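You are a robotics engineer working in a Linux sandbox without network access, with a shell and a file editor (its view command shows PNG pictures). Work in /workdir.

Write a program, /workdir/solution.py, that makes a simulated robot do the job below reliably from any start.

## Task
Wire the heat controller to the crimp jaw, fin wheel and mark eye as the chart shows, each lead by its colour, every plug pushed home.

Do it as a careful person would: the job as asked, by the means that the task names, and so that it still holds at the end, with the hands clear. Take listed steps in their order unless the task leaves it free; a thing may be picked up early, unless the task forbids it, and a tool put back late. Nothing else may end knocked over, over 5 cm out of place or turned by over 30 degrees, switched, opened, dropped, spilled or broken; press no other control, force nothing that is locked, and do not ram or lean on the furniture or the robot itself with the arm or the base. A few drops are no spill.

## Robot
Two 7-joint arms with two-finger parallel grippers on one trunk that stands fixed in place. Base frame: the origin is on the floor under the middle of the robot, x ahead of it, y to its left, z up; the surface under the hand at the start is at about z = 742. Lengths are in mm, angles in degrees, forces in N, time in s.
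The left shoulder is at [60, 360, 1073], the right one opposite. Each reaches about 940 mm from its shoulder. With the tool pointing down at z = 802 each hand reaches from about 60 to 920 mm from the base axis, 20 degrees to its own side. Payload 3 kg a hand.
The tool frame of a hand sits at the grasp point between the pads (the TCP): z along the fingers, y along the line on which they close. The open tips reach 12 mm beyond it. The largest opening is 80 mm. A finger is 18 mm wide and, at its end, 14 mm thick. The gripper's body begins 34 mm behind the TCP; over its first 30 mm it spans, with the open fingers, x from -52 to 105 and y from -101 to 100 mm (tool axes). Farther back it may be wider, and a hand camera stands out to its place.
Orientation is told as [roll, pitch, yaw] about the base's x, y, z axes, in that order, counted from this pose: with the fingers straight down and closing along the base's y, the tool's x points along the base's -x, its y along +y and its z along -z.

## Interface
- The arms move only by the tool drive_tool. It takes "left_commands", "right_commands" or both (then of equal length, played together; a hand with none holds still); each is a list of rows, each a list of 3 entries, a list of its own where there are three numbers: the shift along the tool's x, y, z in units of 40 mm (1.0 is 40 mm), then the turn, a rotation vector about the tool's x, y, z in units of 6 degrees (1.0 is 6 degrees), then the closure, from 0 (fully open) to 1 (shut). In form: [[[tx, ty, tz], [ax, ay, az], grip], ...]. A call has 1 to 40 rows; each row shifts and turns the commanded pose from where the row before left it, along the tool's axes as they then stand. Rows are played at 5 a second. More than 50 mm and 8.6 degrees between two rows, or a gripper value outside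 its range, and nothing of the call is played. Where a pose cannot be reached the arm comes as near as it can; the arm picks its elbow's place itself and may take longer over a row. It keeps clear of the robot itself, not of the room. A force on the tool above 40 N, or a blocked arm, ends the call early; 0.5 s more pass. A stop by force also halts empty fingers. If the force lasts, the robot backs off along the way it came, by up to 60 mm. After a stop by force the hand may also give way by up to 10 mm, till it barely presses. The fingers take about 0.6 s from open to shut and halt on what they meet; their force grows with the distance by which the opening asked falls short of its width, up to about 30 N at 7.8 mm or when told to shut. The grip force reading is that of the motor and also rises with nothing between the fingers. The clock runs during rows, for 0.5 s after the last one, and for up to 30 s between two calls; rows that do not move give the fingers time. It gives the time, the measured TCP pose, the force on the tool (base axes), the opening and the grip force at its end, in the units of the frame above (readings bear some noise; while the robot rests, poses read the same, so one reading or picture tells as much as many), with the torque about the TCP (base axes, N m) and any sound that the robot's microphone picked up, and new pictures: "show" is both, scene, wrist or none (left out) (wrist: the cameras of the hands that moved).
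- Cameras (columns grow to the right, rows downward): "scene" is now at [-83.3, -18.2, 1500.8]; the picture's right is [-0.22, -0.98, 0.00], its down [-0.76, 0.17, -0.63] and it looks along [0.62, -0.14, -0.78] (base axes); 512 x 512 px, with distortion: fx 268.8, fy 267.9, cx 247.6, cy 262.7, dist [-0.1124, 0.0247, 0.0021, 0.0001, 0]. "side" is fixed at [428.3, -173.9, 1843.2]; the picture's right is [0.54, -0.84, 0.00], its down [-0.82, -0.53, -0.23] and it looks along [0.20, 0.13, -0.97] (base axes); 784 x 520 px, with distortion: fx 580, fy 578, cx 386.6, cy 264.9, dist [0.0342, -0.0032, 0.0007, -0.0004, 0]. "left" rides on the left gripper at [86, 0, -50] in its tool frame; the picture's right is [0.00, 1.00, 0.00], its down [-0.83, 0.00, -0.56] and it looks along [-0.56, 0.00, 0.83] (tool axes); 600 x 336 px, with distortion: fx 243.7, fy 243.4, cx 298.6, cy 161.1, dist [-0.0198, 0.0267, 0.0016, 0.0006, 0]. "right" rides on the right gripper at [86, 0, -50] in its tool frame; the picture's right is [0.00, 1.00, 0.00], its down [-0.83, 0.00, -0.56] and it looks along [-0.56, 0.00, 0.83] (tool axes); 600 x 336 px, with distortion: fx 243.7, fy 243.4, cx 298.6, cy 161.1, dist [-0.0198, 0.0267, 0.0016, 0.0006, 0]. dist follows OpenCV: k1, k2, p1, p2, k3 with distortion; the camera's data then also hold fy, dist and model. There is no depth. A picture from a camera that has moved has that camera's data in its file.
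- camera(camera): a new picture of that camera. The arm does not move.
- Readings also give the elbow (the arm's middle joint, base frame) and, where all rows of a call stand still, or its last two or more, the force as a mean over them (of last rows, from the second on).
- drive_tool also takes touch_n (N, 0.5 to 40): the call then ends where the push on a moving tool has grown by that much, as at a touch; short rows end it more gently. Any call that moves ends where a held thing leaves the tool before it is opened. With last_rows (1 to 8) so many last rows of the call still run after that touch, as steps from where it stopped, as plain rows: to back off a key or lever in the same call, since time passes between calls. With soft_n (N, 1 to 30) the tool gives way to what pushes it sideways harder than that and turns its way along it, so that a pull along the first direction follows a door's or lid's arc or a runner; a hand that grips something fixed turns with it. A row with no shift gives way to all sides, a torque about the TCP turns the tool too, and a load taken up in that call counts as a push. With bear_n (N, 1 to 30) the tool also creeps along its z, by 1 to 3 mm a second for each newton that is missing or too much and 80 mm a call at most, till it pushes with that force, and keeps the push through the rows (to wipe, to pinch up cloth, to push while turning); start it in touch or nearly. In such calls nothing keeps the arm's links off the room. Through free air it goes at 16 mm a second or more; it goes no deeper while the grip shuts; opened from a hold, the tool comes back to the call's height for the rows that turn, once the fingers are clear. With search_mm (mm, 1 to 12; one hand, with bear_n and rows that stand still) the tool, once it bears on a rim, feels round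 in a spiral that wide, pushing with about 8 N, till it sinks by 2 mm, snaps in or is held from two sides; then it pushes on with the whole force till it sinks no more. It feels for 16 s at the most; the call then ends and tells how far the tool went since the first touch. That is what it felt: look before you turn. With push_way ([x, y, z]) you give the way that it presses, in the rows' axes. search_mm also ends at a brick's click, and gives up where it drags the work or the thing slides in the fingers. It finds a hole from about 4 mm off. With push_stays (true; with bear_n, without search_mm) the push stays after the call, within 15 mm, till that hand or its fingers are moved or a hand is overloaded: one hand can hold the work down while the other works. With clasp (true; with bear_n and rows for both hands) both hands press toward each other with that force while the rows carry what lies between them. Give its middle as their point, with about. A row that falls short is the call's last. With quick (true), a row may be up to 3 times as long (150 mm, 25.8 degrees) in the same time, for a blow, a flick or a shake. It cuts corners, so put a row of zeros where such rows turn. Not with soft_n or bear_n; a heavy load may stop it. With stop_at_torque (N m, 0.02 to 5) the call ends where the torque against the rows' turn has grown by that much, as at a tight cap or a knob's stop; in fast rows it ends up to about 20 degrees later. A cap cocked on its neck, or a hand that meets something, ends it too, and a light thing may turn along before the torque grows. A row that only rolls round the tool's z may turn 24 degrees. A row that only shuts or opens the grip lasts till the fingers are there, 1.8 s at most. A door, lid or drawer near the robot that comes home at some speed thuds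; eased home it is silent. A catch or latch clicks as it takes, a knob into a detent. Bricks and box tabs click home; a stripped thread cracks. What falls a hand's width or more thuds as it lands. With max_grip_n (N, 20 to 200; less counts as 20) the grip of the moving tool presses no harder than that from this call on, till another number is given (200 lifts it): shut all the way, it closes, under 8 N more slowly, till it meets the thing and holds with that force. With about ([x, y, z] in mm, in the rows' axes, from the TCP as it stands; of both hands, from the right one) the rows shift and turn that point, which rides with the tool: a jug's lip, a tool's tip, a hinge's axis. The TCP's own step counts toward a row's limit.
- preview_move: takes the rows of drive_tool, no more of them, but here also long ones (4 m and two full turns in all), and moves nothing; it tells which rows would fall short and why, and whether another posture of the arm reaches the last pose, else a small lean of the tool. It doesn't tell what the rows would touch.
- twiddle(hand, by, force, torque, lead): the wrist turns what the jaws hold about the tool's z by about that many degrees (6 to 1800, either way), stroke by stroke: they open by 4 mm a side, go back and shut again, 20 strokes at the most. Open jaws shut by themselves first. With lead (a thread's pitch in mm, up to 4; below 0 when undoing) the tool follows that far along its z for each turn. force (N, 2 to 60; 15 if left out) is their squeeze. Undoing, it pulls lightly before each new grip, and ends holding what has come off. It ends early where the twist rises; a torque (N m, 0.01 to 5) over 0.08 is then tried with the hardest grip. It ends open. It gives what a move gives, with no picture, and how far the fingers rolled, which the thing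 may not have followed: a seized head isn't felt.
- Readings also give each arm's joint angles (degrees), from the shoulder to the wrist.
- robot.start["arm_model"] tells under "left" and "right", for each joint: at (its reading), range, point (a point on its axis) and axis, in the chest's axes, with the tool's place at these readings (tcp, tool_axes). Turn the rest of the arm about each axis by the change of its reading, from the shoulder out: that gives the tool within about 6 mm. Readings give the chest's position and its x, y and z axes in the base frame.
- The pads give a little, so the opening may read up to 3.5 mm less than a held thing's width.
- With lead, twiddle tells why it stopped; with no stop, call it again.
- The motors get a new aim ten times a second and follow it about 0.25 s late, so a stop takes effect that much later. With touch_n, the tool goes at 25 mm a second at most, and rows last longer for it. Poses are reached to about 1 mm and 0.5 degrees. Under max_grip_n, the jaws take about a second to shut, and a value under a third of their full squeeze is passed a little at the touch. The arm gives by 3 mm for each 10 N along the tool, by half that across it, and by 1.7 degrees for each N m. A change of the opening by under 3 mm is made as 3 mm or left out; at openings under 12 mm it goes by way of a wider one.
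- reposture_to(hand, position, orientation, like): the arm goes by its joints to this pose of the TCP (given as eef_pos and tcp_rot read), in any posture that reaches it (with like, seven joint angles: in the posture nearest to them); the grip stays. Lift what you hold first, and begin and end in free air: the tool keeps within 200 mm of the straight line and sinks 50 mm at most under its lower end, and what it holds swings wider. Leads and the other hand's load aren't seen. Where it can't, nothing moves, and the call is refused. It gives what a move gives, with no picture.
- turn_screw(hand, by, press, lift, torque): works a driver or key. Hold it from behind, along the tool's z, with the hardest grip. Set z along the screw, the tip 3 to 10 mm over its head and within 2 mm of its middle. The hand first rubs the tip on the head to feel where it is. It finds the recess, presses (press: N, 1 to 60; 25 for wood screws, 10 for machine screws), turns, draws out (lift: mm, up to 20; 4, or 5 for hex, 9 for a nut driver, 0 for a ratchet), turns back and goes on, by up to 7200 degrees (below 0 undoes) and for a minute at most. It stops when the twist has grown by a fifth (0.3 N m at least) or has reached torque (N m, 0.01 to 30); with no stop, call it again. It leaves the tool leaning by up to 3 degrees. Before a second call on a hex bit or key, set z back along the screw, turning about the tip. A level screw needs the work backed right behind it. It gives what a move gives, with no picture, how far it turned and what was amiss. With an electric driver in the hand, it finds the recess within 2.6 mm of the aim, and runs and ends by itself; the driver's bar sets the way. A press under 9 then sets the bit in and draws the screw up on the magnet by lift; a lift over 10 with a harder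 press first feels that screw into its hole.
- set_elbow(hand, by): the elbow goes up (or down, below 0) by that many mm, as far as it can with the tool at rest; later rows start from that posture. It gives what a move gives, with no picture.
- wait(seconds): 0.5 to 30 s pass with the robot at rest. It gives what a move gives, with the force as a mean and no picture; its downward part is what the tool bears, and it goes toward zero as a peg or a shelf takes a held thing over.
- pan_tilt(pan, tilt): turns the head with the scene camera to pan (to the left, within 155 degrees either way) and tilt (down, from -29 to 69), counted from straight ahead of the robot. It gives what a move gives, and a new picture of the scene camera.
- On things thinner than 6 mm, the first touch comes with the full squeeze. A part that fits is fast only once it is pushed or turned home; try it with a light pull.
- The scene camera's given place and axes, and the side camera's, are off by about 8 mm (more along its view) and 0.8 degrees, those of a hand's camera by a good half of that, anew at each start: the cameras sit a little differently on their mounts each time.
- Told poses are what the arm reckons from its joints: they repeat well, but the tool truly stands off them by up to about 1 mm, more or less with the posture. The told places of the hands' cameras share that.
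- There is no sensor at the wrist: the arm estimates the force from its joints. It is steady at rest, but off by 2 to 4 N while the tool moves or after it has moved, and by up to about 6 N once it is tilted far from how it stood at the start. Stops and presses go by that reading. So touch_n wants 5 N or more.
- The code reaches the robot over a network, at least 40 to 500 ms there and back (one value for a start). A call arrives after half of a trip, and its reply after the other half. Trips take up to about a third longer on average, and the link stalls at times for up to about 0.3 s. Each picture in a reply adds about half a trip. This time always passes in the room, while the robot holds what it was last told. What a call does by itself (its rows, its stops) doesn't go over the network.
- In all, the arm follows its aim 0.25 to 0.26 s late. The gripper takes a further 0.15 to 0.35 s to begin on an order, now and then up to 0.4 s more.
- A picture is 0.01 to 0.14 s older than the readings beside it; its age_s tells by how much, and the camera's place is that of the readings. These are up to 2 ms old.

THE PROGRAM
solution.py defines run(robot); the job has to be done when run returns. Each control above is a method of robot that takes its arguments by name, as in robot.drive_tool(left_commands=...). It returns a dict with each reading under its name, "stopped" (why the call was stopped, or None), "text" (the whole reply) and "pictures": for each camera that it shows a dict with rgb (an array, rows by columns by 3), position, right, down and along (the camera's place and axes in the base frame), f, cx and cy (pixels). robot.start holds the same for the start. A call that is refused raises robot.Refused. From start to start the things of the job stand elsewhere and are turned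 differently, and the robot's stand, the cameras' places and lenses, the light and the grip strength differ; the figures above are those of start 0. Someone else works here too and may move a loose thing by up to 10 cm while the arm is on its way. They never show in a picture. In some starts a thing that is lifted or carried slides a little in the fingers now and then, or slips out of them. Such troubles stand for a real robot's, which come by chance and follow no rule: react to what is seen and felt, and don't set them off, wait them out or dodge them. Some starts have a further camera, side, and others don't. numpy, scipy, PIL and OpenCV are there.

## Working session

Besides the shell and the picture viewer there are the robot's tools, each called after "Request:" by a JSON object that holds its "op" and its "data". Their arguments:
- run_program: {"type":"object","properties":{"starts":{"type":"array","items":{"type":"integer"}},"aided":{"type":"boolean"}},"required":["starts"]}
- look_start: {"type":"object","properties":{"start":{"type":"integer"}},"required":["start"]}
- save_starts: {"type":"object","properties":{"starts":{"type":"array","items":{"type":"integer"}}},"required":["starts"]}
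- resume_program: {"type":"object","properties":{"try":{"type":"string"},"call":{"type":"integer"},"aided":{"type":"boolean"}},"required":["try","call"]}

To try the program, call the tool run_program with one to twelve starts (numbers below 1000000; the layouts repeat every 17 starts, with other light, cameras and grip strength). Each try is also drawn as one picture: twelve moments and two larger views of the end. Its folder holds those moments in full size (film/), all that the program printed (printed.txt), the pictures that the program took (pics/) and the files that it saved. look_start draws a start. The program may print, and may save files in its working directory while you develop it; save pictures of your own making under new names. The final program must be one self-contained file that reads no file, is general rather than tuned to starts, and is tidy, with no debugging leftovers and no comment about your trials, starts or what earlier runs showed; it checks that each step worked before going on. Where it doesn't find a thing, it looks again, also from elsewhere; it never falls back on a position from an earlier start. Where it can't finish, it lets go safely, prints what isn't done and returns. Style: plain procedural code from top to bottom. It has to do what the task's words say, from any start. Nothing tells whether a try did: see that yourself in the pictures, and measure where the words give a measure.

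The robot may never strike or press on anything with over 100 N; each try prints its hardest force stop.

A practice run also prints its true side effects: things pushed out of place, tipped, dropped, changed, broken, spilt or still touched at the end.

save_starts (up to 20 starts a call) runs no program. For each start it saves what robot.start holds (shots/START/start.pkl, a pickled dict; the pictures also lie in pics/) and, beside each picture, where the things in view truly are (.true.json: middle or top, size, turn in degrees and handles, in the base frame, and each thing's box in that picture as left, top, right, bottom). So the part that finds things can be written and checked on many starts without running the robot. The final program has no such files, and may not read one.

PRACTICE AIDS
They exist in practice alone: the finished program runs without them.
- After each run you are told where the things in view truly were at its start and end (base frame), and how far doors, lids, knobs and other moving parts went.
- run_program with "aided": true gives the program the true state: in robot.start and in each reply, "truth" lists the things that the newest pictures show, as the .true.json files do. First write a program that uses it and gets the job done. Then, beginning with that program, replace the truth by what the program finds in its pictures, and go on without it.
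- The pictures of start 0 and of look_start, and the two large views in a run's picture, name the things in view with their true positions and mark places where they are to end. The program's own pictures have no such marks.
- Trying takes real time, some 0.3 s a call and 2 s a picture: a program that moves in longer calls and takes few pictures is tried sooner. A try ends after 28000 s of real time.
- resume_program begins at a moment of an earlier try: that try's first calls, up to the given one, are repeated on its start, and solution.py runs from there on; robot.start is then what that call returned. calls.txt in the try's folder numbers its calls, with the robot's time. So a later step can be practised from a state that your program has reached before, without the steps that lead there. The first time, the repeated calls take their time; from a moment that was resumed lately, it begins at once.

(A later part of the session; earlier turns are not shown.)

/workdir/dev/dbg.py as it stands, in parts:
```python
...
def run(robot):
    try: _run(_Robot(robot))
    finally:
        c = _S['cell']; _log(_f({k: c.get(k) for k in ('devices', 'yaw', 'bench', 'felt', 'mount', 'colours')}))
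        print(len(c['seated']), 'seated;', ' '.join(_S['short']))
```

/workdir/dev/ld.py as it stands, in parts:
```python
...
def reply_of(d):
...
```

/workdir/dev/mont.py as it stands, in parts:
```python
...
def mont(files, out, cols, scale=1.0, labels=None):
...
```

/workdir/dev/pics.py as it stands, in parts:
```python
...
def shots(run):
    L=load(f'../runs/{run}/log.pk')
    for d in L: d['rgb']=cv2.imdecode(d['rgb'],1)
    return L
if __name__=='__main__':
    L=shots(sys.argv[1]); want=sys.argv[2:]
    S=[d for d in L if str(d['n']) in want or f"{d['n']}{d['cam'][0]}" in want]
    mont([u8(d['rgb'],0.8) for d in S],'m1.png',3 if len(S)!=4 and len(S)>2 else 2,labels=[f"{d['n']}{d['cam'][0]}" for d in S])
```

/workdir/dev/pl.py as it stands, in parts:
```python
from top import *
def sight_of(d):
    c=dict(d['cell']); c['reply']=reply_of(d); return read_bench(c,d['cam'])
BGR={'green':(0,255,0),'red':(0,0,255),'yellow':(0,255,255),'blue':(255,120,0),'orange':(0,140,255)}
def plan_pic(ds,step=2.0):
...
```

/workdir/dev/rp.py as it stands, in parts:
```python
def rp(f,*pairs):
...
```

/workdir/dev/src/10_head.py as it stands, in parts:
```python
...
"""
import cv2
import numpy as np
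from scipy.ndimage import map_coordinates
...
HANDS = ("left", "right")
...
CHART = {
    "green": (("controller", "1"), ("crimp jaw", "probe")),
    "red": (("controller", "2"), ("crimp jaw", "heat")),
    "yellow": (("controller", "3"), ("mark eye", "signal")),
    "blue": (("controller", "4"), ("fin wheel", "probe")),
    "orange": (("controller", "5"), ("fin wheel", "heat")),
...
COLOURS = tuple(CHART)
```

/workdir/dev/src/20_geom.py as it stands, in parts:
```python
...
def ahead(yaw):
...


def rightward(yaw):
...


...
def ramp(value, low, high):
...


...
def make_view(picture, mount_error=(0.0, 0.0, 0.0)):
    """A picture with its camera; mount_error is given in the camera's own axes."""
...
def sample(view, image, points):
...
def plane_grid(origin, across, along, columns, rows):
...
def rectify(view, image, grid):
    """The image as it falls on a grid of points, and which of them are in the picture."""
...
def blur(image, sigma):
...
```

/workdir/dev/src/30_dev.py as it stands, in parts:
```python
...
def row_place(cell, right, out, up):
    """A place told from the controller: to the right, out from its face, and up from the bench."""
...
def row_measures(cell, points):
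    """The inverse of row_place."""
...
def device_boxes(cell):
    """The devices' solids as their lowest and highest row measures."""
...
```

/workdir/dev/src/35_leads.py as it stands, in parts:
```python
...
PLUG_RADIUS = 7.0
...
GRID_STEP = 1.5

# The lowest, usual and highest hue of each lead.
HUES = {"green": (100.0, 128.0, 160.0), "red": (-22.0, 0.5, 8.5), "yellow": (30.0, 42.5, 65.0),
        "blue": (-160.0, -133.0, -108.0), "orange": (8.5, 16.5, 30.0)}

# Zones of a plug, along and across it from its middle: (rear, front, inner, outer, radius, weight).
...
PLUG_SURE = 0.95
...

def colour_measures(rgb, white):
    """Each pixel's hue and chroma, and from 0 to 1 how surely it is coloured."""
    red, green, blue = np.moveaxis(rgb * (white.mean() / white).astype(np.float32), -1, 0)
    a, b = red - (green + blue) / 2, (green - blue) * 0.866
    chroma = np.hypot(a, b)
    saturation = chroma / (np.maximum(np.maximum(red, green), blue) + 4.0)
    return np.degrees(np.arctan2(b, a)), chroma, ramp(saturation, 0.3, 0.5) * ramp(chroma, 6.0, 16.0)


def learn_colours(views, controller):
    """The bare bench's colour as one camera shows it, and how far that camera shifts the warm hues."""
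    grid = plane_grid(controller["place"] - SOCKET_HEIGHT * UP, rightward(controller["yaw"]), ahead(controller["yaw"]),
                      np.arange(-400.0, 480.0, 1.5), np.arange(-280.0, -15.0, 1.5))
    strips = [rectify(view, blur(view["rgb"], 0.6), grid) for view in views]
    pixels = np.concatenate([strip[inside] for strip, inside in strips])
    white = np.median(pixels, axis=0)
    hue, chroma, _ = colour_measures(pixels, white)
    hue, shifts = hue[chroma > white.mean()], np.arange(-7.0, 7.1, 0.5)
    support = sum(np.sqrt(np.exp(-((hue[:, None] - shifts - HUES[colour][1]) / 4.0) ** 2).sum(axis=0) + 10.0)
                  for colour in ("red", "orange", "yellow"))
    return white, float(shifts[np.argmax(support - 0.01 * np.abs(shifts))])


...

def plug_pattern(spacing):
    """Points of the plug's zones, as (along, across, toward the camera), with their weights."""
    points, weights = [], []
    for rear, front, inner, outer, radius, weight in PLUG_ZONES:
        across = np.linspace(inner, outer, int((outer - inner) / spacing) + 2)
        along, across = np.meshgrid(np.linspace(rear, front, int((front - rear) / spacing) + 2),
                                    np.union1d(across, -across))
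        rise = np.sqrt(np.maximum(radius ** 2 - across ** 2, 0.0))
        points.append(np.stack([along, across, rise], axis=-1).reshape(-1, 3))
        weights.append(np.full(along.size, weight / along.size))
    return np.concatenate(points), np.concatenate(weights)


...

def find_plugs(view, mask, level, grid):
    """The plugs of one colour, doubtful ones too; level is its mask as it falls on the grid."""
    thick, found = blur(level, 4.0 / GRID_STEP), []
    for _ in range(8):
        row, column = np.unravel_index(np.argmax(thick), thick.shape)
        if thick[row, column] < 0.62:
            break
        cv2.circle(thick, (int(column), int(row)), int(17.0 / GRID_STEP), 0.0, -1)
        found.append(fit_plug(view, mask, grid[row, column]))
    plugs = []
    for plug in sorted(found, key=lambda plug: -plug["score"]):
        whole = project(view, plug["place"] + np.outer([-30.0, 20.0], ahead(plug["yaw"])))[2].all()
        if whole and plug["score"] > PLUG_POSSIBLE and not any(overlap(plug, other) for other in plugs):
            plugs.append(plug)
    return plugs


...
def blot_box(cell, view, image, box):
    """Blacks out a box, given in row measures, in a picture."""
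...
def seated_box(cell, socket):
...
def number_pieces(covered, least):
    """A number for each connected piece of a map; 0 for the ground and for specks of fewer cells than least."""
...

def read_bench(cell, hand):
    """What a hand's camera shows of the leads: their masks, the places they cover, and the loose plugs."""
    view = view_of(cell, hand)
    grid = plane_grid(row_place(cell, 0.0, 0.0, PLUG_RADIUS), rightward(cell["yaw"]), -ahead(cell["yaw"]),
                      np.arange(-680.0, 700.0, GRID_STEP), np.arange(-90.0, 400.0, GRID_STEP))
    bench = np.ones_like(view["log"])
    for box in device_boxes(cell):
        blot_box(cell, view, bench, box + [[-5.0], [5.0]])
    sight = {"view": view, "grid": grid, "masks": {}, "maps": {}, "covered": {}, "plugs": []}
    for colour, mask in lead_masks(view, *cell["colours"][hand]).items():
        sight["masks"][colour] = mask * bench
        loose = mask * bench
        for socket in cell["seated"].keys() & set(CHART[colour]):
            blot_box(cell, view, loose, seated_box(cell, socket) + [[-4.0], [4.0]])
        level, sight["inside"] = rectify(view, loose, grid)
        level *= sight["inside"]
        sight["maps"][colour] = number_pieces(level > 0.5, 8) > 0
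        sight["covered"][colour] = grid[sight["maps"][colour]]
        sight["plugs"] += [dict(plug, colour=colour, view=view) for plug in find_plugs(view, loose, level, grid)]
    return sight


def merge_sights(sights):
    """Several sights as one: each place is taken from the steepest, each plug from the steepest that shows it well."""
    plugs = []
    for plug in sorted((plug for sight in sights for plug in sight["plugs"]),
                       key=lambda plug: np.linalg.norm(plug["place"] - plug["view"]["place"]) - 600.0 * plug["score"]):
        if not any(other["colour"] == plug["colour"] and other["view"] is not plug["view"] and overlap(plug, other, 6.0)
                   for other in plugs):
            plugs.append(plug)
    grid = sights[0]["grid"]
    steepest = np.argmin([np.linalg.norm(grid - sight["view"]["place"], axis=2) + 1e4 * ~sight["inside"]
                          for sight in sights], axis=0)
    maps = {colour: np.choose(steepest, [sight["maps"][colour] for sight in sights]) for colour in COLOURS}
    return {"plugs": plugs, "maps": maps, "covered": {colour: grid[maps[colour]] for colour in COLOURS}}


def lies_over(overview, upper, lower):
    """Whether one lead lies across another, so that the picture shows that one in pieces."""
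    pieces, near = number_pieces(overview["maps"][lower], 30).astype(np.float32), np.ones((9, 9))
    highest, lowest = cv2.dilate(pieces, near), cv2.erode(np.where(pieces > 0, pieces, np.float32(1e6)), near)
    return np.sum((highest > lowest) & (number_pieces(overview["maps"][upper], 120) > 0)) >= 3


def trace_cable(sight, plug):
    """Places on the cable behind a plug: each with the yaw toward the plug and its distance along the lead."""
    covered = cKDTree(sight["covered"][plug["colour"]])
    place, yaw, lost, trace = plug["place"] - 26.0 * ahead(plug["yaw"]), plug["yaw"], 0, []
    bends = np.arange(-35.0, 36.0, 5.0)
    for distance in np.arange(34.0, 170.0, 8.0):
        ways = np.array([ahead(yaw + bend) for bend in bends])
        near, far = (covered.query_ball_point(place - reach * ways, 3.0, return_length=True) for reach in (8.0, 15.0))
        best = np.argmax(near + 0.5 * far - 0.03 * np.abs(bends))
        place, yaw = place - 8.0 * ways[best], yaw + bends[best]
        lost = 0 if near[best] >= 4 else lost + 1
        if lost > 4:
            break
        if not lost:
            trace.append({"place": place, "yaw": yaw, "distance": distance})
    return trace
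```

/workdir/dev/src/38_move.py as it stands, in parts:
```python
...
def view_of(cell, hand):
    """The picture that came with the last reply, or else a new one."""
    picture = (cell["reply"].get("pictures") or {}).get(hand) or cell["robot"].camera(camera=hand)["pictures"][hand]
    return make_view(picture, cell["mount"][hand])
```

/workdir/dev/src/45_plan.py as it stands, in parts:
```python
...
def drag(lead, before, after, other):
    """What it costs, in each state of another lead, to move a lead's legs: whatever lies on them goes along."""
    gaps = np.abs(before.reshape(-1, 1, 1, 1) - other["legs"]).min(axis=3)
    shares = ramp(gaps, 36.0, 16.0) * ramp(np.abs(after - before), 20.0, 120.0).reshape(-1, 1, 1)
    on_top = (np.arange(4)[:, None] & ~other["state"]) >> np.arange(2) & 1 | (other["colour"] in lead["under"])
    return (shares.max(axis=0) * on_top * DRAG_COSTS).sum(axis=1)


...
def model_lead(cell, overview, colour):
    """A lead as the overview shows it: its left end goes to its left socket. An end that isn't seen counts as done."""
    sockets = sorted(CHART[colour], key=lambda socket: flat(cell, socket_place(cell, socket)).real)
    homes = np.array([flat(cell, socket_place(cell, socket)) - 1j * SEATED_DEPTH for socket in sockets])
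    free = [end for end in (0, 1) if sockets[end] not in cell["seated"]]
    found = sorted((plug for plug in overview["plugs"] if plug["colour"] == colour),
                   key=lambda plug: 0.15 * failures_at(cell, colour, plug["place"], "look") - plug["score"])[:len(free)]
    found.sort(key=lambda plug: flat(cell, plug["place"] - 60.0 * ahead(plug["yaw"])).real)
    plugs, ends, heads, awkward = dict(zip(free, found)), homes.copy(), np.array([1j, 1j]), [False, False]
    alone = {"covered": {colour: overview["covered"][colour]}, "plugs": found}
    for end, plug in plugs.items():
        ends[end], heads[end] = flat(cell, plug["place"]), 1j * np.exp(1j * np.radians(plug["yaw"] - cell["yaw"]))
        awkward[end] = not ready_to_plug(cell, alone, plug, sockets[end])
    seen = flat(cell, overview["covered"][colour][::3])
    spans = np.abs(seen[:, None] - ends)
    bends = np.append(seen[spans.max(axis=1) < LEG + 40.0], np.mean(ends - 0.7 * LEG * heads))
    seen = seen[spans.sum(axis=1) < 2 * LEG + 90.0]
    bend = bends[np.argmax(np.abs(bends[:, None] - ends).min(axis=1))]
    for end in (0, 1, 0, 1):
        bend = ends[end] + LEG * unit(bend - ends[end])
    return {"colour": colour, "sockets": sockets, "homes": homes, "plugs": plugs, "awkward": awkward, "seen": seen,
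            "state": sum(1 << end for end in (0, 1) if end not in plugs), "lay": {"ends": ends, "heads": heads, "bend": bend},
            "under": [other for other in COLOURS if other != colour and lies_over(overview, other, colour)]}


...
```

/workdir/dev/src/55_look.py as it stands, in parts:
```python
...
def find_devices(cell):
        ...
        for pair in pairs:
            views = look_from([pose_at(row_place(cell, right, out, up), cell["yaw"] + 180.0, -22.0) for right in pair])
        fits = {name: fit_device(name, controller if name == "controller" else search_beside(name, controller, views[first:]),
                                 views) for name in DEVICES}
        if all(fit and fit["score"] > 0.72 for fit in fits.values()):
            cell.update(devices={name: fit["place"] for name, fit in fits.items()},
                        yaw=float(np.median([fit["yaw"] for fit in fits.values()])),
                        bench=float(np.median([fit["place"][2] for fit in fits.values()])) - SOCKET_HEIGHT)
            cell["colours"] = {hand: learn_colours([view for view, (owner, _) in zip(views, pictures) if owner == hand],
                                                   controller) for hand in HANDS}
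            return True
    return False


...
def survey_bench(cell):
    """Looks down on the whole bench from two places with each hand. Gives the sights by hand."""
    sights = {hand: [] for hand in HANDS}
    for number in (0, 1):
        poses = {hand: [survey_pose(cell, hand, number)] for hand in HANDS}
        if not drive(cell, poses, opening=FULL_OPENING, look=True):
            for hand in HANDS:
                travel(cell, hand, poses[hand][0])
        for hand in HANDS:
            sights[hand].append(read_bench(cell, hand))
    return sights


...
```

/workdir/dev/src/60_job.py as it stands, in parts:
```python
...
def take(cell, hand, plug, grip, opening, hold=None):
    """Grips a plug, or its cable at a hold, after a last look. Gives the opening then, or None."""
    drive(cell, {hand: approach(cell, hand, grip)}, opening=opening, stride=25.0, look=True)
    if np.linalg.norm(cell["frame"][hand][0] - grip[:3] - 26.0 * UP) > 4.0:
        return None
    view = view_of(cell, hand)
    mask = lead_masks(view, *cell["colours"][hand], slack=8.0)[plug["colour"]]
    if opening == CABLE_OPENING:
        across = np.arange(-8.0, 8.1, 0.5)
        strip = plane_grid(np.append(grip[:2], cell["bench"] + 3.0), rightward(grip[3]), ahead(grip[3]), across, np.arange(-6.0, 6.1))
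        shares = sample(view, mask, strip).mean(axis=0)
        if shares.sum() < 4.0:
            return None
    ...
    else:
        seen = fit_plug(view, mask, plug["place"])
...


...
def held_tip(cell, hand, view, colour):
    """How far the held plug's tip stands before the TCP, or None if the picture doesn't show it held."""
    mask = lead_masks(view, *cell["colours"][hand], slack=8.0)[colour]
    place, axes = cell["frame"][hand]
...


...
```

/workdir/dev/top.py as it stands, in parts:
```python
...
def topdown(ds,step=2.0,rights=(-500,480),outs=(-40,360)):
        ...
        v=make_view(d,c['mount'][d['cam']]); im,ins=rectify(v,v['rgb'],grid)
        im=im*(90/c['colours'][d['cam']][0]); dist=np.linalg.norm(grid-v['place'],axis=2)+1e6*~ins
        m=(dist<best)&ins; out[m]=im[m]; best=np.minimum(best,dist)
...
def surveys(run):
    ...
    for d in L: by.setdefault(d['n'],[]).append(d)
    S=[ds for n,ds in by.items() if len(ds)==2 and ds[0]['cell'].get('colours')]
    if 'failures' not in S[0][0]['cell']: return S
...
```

View /workdir/dev/m1.png

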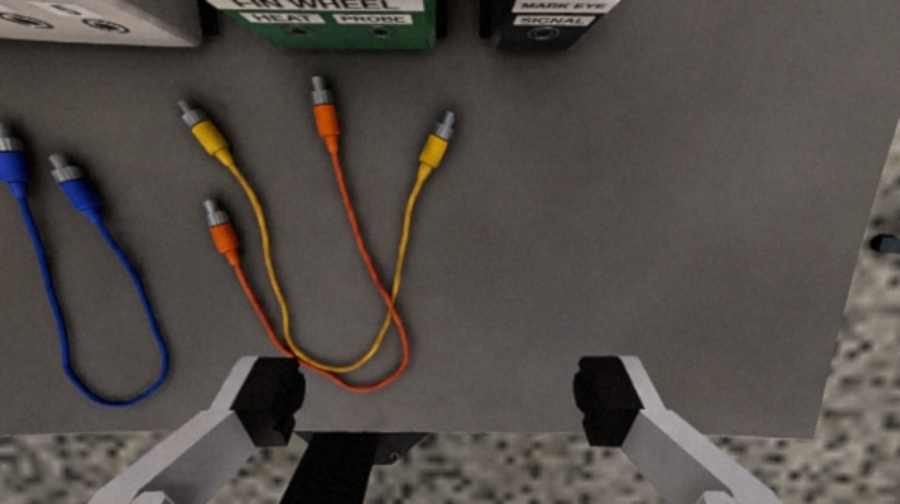

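```bash
cd /workdir/dev
python - <<'E'
from rp import rp
s=open('src/35_leads.py').read()
a=s.index('def learn_colours'); b=s.index('def plug_pattern')
s=s[:a]+'''def bench_grid(cell, nearest=-90.0, farthest=400.0):
    """Points over the bench at the height of a lying plug's axis, so far out from the devices."""
    return plane_grid(row_place(cell, 0.0, 0.0, PLUG_RADIUS), rightward(cell["yaw"]), -ahead(cell["yaw"]),
                      np.arange(-680.0, 700.0, GRID_STEP), np.arange(nearest, farthest, GRID_STEP))


def bench_colour(cell, views):
    """The grey bench's colour as one camera shows it."""
    strips = [rectify(view, view["rgb"], bench_grid(cell, 15.0, 280.0)[:, 190:-150]) for view in views]
    return np.median(np.concatenate([strip[inside] for strip, inside in strips]), axis=0)


def hue_mask(measures, low, high):
    """The share of each pixel that something of a hue within these limits covers."""
    hue, chroma, coloured = measures
    own = (coloured * ramp(np.minimum(hue - low, high - hue), -2.0, 2.0)).astype(np.float32)
    return own * ramp(chroma / (cv2.dilate(chroma * own, np.ones((5, 5))) + 1.0), 0.25, 0.65)


def lead_masks(cell, view, slack=0.0):
    """For each colour, the share of each pixel that such a lead covers; what is thick is judged as a plug, the rest as cable."""
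    measures = colour_measures(view)
    scale = view["focal"][0] / (view["place"][2] - cell["bench"])
    thick = blur((blur(measures[2], 4.0 * scale) > 0.75).astype(np.float32), 4.0 * scale) > 0.05
    first, second = (np.where(thick, *limits) for limits in cell["hue limits"])
    limits = {"green": (95.0, 165.0), "blue": (-165.0, -100.0), "red": (WARM[0], first), "orange": (first, second),
              "yellow": (second, WARM[1])}
    return {colour: hue_mask(measures, low - slack, high + slack) for colour, (low, high) in limits.items()}


'''+s[b:]
a=s.index('def read_bench'); b=s.index('def merge_sights')
s=s[:a]+'''def bench_part(cell, view):
    """1 in the picture wherever no device shows."""
    part = np.ones_like(view["log"])
    for box in device_boxes(cell):
        blot_box(cell, view, part, box + [[-5.0], [5.0]])
    return part


def learn_hue_limits(cell, views):
    """The hues where red gives way to orange and orange to yellow, each for plugs and for cables, whose shade differs."""
    samples = []
    for view in views:
        measures = colour_measures(view)
        mask = hue_mask(measures, *WARM) * bench_part(cell, view)
        for plug in find_plugs(view, mask, bench_grid(cell), 16):
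            parts = [plane_grid(plug["place"], rightward(plug["yaw"]), ahead(plug["yaw"]), np.arange(-half, half + 0.1),
                                np.arange(rear, front)) for rear, front, half in ((-13.0, 5.0, 4.0), (-60.0, -35.0, 8.0))]
            hues = [sample(view, measures[0], part)[sample(view, mask, part) > 0.9] for part in parts]
            if plug["score"] > PLUG_SURE and min(map(len, hues)) > 10:
                samples.append([np.median(hue) for hue in hues])
    samples, shifts = np.reshape(samples, (-1, 2)), np.arange(-12.0, 12.1, 0.5)
    support = np.sqrt(np.exp(-((samples[:, 0, None, None] - WARM_HUES - shifts[:, None]) / 5.0) ** 2).sum(axis=0)).sum(axis=1)
    usual = WARM_HUES + shifts[np.argmax(support - 0.01 * np.abs(shifts))]
    groups = np.abs(samples[:, :1] - usual).argmin(axis=1)
    hues = np.array([np.median(samples[groups == group], axis=0) if group in groups else [hue, hue]
                     for group, hue in enumerate(usual)])
    return (hues[:-1] + hues[1:]) / 2


def read_bench(cell, view):
    """What a view shows of the leads: their masks, the places they cover, and the loose plugs."""
    grid, part = bench_grid(cell), bench_part(cell, view)
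    sight = {"view": view, "grid": grid, "masks": {}, "maps": {}, "covered": {}, "plugs": []}
    for colour, mask in lead_masks(cell, view).items():
        sight["masks"][colour], loose = mask * part, mask * part
        for socket in cell["seated"].keys() & set(CHART[colour]):
            blot_box(cell, view, loose, seated_box(cell, socket) + [[-4.0], [4.0]])
        level, sight["inside"] = rectify(view, loose, grid)
        sight["maps"][colour] = number_pieces((level > 0.5) & sight["inside"], 8) > 0
        sight["covered"][colour] = grid[sight["maps"][colour]]
        sight["plugs"] += [dict(plug, colour=colour, view=view) for plug in find_plugs(view, loose, grid, 8)]
    return sight


'''+s[b:]
a=s.index('def lies_over'); b=s.index('def trace_cable')
s=s[:a]+'''def crossings(maps):
    """The pairs of a lower and an upper lead that cross: the lower one shows in pieces, with the upper one in the gap."""
    pairs = set()
    for lower in COLOURS:
        numbers = number_pieces(maps[lower], 30)
        for piece, other in combinations([np.argwhere(numbers == number) for number in np.unique(numbers)[1:]], 2):
            gaps, nearest = cKDTree(other).query(piece)
            best = np.argmin(gaps)
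            between = tuple(np.linspace(piece[best], other[nearest[best]], 20).round().astype(int).T)
            if gaps[best] * GRID_STEP < 45.0:
                pairs |= {(lower, upper) for upper in COLOURS if upper != lower and maps[upper][between].sum() > 2}
    return pairs


'''+s[b:]
open('src/35_leads.py','w').write(s)
rp('src/35_leads.py',
'''# The lowest, usual and highest hue of each lead.
HUES = {"green": (100.0, 128.0, 160.0), "red": (-22.0, 0.5, 8.5), "yellow": (30.0, 42.5, 65.0),
        "blue": (-160.0, -133.0, -108.0), "orange": (8.5, 16.5, 30.0)}
''','''# The range of the warm hues, and the usual hues of red, orange and yellow within it.
WARM = (-28.0, 68.0)
WARM_HUES = np.array([0.5, 17.0, 43.0])
''',
"def colour_measures(rgb, white):","def colour_measures(view):",
"    red, green, blue = np.moveaxis(rgb * (white.mean() / white).astype(np.float32), -1, 0)\n",
'''    red, green, blue = np.moveaxis(blur(view["rgb"], 0.5) * (view["white"].mean() / view["white"]), -1, 0)\n''',
'''def find_plugs(view, mask, level, grid):
    """The plugs of one colour, doubtful ones too; level is its mask as it falls on the grid."""
    thick, found = blur(level, 4.0 / GRID_STEP), []
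    for _ in range(8):
''','''def find_plugs(view, mask, grid, most):
    """The plugs that a mask shows lying on the grid, doubtful ones too."""
    level, inside = rectify(view, mask, grid)
    thick, found = blur(level * inside, 4.0 / GRID_STEP), []
    for _ in range(most):
''',
'''    steepest = np.argmin([np.linalg.norm(grid - sight["view"]["place"], axis=2) + 1e4 * ~sight["inside"]
                          for sight in sights], axis=0)
    maps = {colour: np.choose(steepest, [sight["maps"][colour] for sight in sights]) for colour in COLOURS}
    return {"plugs": plugs, "maps": maps, "covered": {colour: grid[maps[colour]] for colour in COLOURS}}
''','''    ranges = np.array([np.linalg.norm(grid - sight["view"]["place"], axis=2) + 1e4 * ~sight["inside"] for sight in sights])
    covered = {colour: grid[np.choose(ranges.argmin(axis=0), [sight["maps"][colour] for sight in sights])]
               for colour in COLOURS}
    crossed = [crossings({colour: sight["maps"][colour] & near for colour in COLOURS})
               for sight, near in zip(sights, ranges < ranges.min(axis=0) + 70.0)]
    return {"plugs": plugs, "covered": covered, "crossings": set.union(*crossed)}
''')
rp('src/10_head.py',"import cv2\n","from itertools import combinations\n\nimport cv2\n")
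rp('src/45_plan.py','''[other for other in COLOURS if other != colour and lies_over(overview, other, colour)]''','''[upper for lower, upper in overview["crossings"] if lower == colour]''',
'''    shares = ramp(gaps, 36.0, 16.0) * ramp(np.abs(after - before), 20.0, 120.0).reshape(-1, 1, 1)
''','''    sideways = np.abs(before[:, :, None] - after[:, None]).min(axis=2)
    shares = ramp(gaps, 36.0, 16.0) * ramp(0.7 * sideways + 0.3 * np.abs(after - before), 20.0, 110.0).reshape(-1, 1, 1)
''')
rp('src/38_move.py','''    return make_view(picture, cell["mount"][hand])''','''    return dict(make_view(picture, cell["mount"][hand]), white=cell["white"][hand])''')
rp('src/55_look.py','''            cell["colours"] = {hand: learn_colours([view for view, (owner, _) in zip(views, pictures) if owner == hand],
                                                   controller) for hand in HANDS}
''','''            cell["white"] = {hand: bench_colour(cell, [view for view, (owner, _) in zip(views, pictures) if owner == hand])
                             for hand in HANDS}
''','''Gives the sights by hand."""
    sights = {hand: [] for hand in HANDS}
''','''Gives the sights by hand."""
    views = {hand: [] for hand in HANDS}
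''','''            sights[hand].append(read_bench(cell, hand))
    return sights
''','''            views[hand].append(view_of(cell, hand))
    if not cell["seated"]:
        cell["hue limits"] = learn_hue_limits(cell, views["left"] + views["right"])
    return {hand: [read_bench(cell, view) for view in views[hand]] for hand in HANDS}
''')
rp('src/60_job.py',"read_bench(cell, hand)","read_bench(cell, view_of(cell, hand))",
'''lead_masks(view, *cell["colours"][hand], slack=8.0)[plug["colour"]]''','''lead_masks(cell, view, slack=8.0)[plug["colour"]]''',
'''lead_masks(view, *cell["colours"][hand], slack=8.0)[colour]''','''lead_masks(cell, view, slack=8.0)[colour]''')
rp('dbg.py',"'colours')","'white', 'hue limits')")
rp('top.py',"(90/c['colours'][d['cam']][0])","(90/c['white'][d['cam']])","ds[0]['cell'].get('colours')","ds[0]['cell'].get('white')")
rp('pics.py',"    for d in L: d['rgb']=cv2.imdecode(d['rgb'],1)\n","""    for d in L:
        d['rgb']=cv2.imdecode(d['rgb'],1); c=d['cell']
        if 'colours' in c: c['white']={h:v[0] for h,v in c['colours'].items()}
    for d in L: d['cell'].setdefault('hue limits',L[-1]['cell'].get('hue limits'))
""")
rp('pl.py',"""def sight_of(d):
    c=dict(d['cell']); c['reply']=reply_of(d); return read_bench(c,d['cam'])
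""","""def vw(d):
    c=dict(d['cell']); c['reply']=reply_of(d); return view_of(c,d['cam'])
def sight_of(d): return read_bench(d['cell'],vw(d))
_sv=surveys
def surveys(run):
    S=_sv(run)
    if S[0][0]['cell']['hue limits'] is None:
        H=learn_hue_limits(S[0][0]['cell'],[vw(d) for d in S[0]])
        for ds in S:
            for d in ds: d['cell']['hue limits']=H
    return S
""")
E
./build.sh; cat > h3.py <<'E'
from pl import *
import glob
out=[];lab=[]
for f in sorted(glob.glob('../runs/01[02]*/log.pk')+glob.glob('../runs/009*/log.pk')):
    run=f.split('/')[-2]; ds=surveys(run)[0]; c=ds[0]['cell']; ov=merge_sights([sight_of(d) for d in ds])
    print(run[2:],np.round(c['hue limits']).astype(int).tolist(),''.join(sorted(p['colour'][0] for p in ov['plugs'] if p['score']>.95)),[a[0]+'<'+b[0] for a,b in ov['crossings']])
    im=np.zeros((200,500,3),np.uint8)
    for k in COLOURS:
        m=((row_measures(c,ov['covered'][k])[:,:2]+[510,20])/2).astype(int); m=m[(m[:,0]>=0)&(m[:,0]<500)&(m[:,1]>=0)&(m[:,1]<200)]; im[m[:,1],m[:,0]]=BGR[k]
    out.append(im); lab.append(run[2:])
mont(out,'m1.png',3,labels=lab)
E
python h3.py
```

```text
1591 ../solution.py
9_start13 [[6, 6], [29, 28]] bbggoorryy []
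0_start1 [[13, 8], [36, 31]] bbggoorryy ['o<y']
0_start11 [[9, 9], [32, 31]] bbggoorryy ['g<b', 'b<g']
0_start3 [[9, 9], [31, 30]] bbggoorryy ['y<o', 'o<y']
0_start5 [[12, 8], [30, 27]] bbggoorryy ['g<b', 'r<o', 'o<y', 'r<y', 'o<r']
2_start19 [[6, 7], [27, 27]] bbggoorryy ['o<r']
2_start21 [[11, 12], [32, 33]] bbggoorryy []
2_start23 [[6, 10], [29, 31]] bbggoorryy ['o<y', 'g<r', 'r<g']
2_start24 [[8, 3], [29, 24]] bbggoorryy ['b<o', 'o<r', 'b<r', 'o<b']
2_start25 [[15, 7], [35, 28]] bbggoorryy ['y<r', 'r<o', 'o<r', 'y<o', 'g<r']
2_start26 [[4, 9], [30, 31]] bbggoorryy ['b<g']
2_start27 [[15, 6], [37, 29]] bbggoorryy ['b<g']
2_start31 [[12, 11], [32, 32]] bbggoorryy ['b<o', 'o<r', 'b<r', 'o<b']
2_start32 [[8, 6], [30, 27]] bbggoorryy ['b<o', 'o<r', 'b<r', 'o<b']
2_start33 [[10, 6], [32, 28]] bbggoorryy []
```

View /workdir/dev/m1.png

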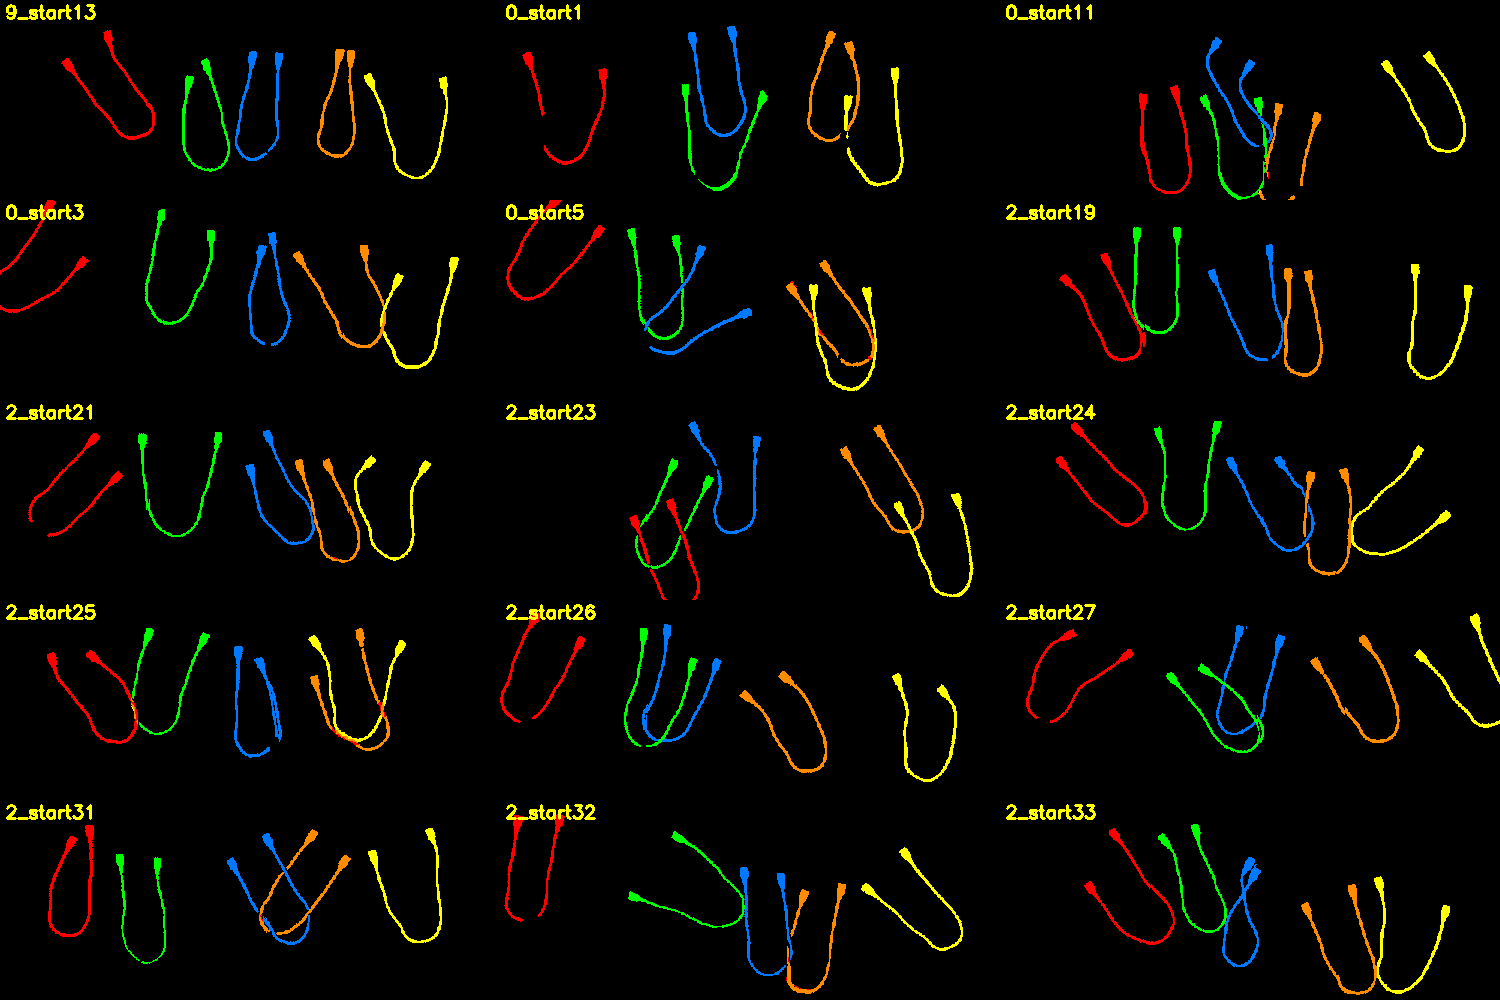

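```bash
cd /workdir/dev && cat build.sh && wc -l src/*.py
```

```text
#!/bin/sh
cd /workdir/dev; if [ "$1" = clean ]; then cat src/*.py > ../solution.py; else cat src/*.py dbg.py > ../solution.py; fi; python -m py_compile ../solution.py && wc -l ../solution.py
   28 src/10_head.py
  155 src/20_geom.py
  174 src/30_dev.py
  231 src/35_leads.py
  159 src/38_move.py
  106 src/40_grip.py
  202 src/45_plan.py
  108 src/55_look.py
  367 src/60_job.py
 1530 total
```

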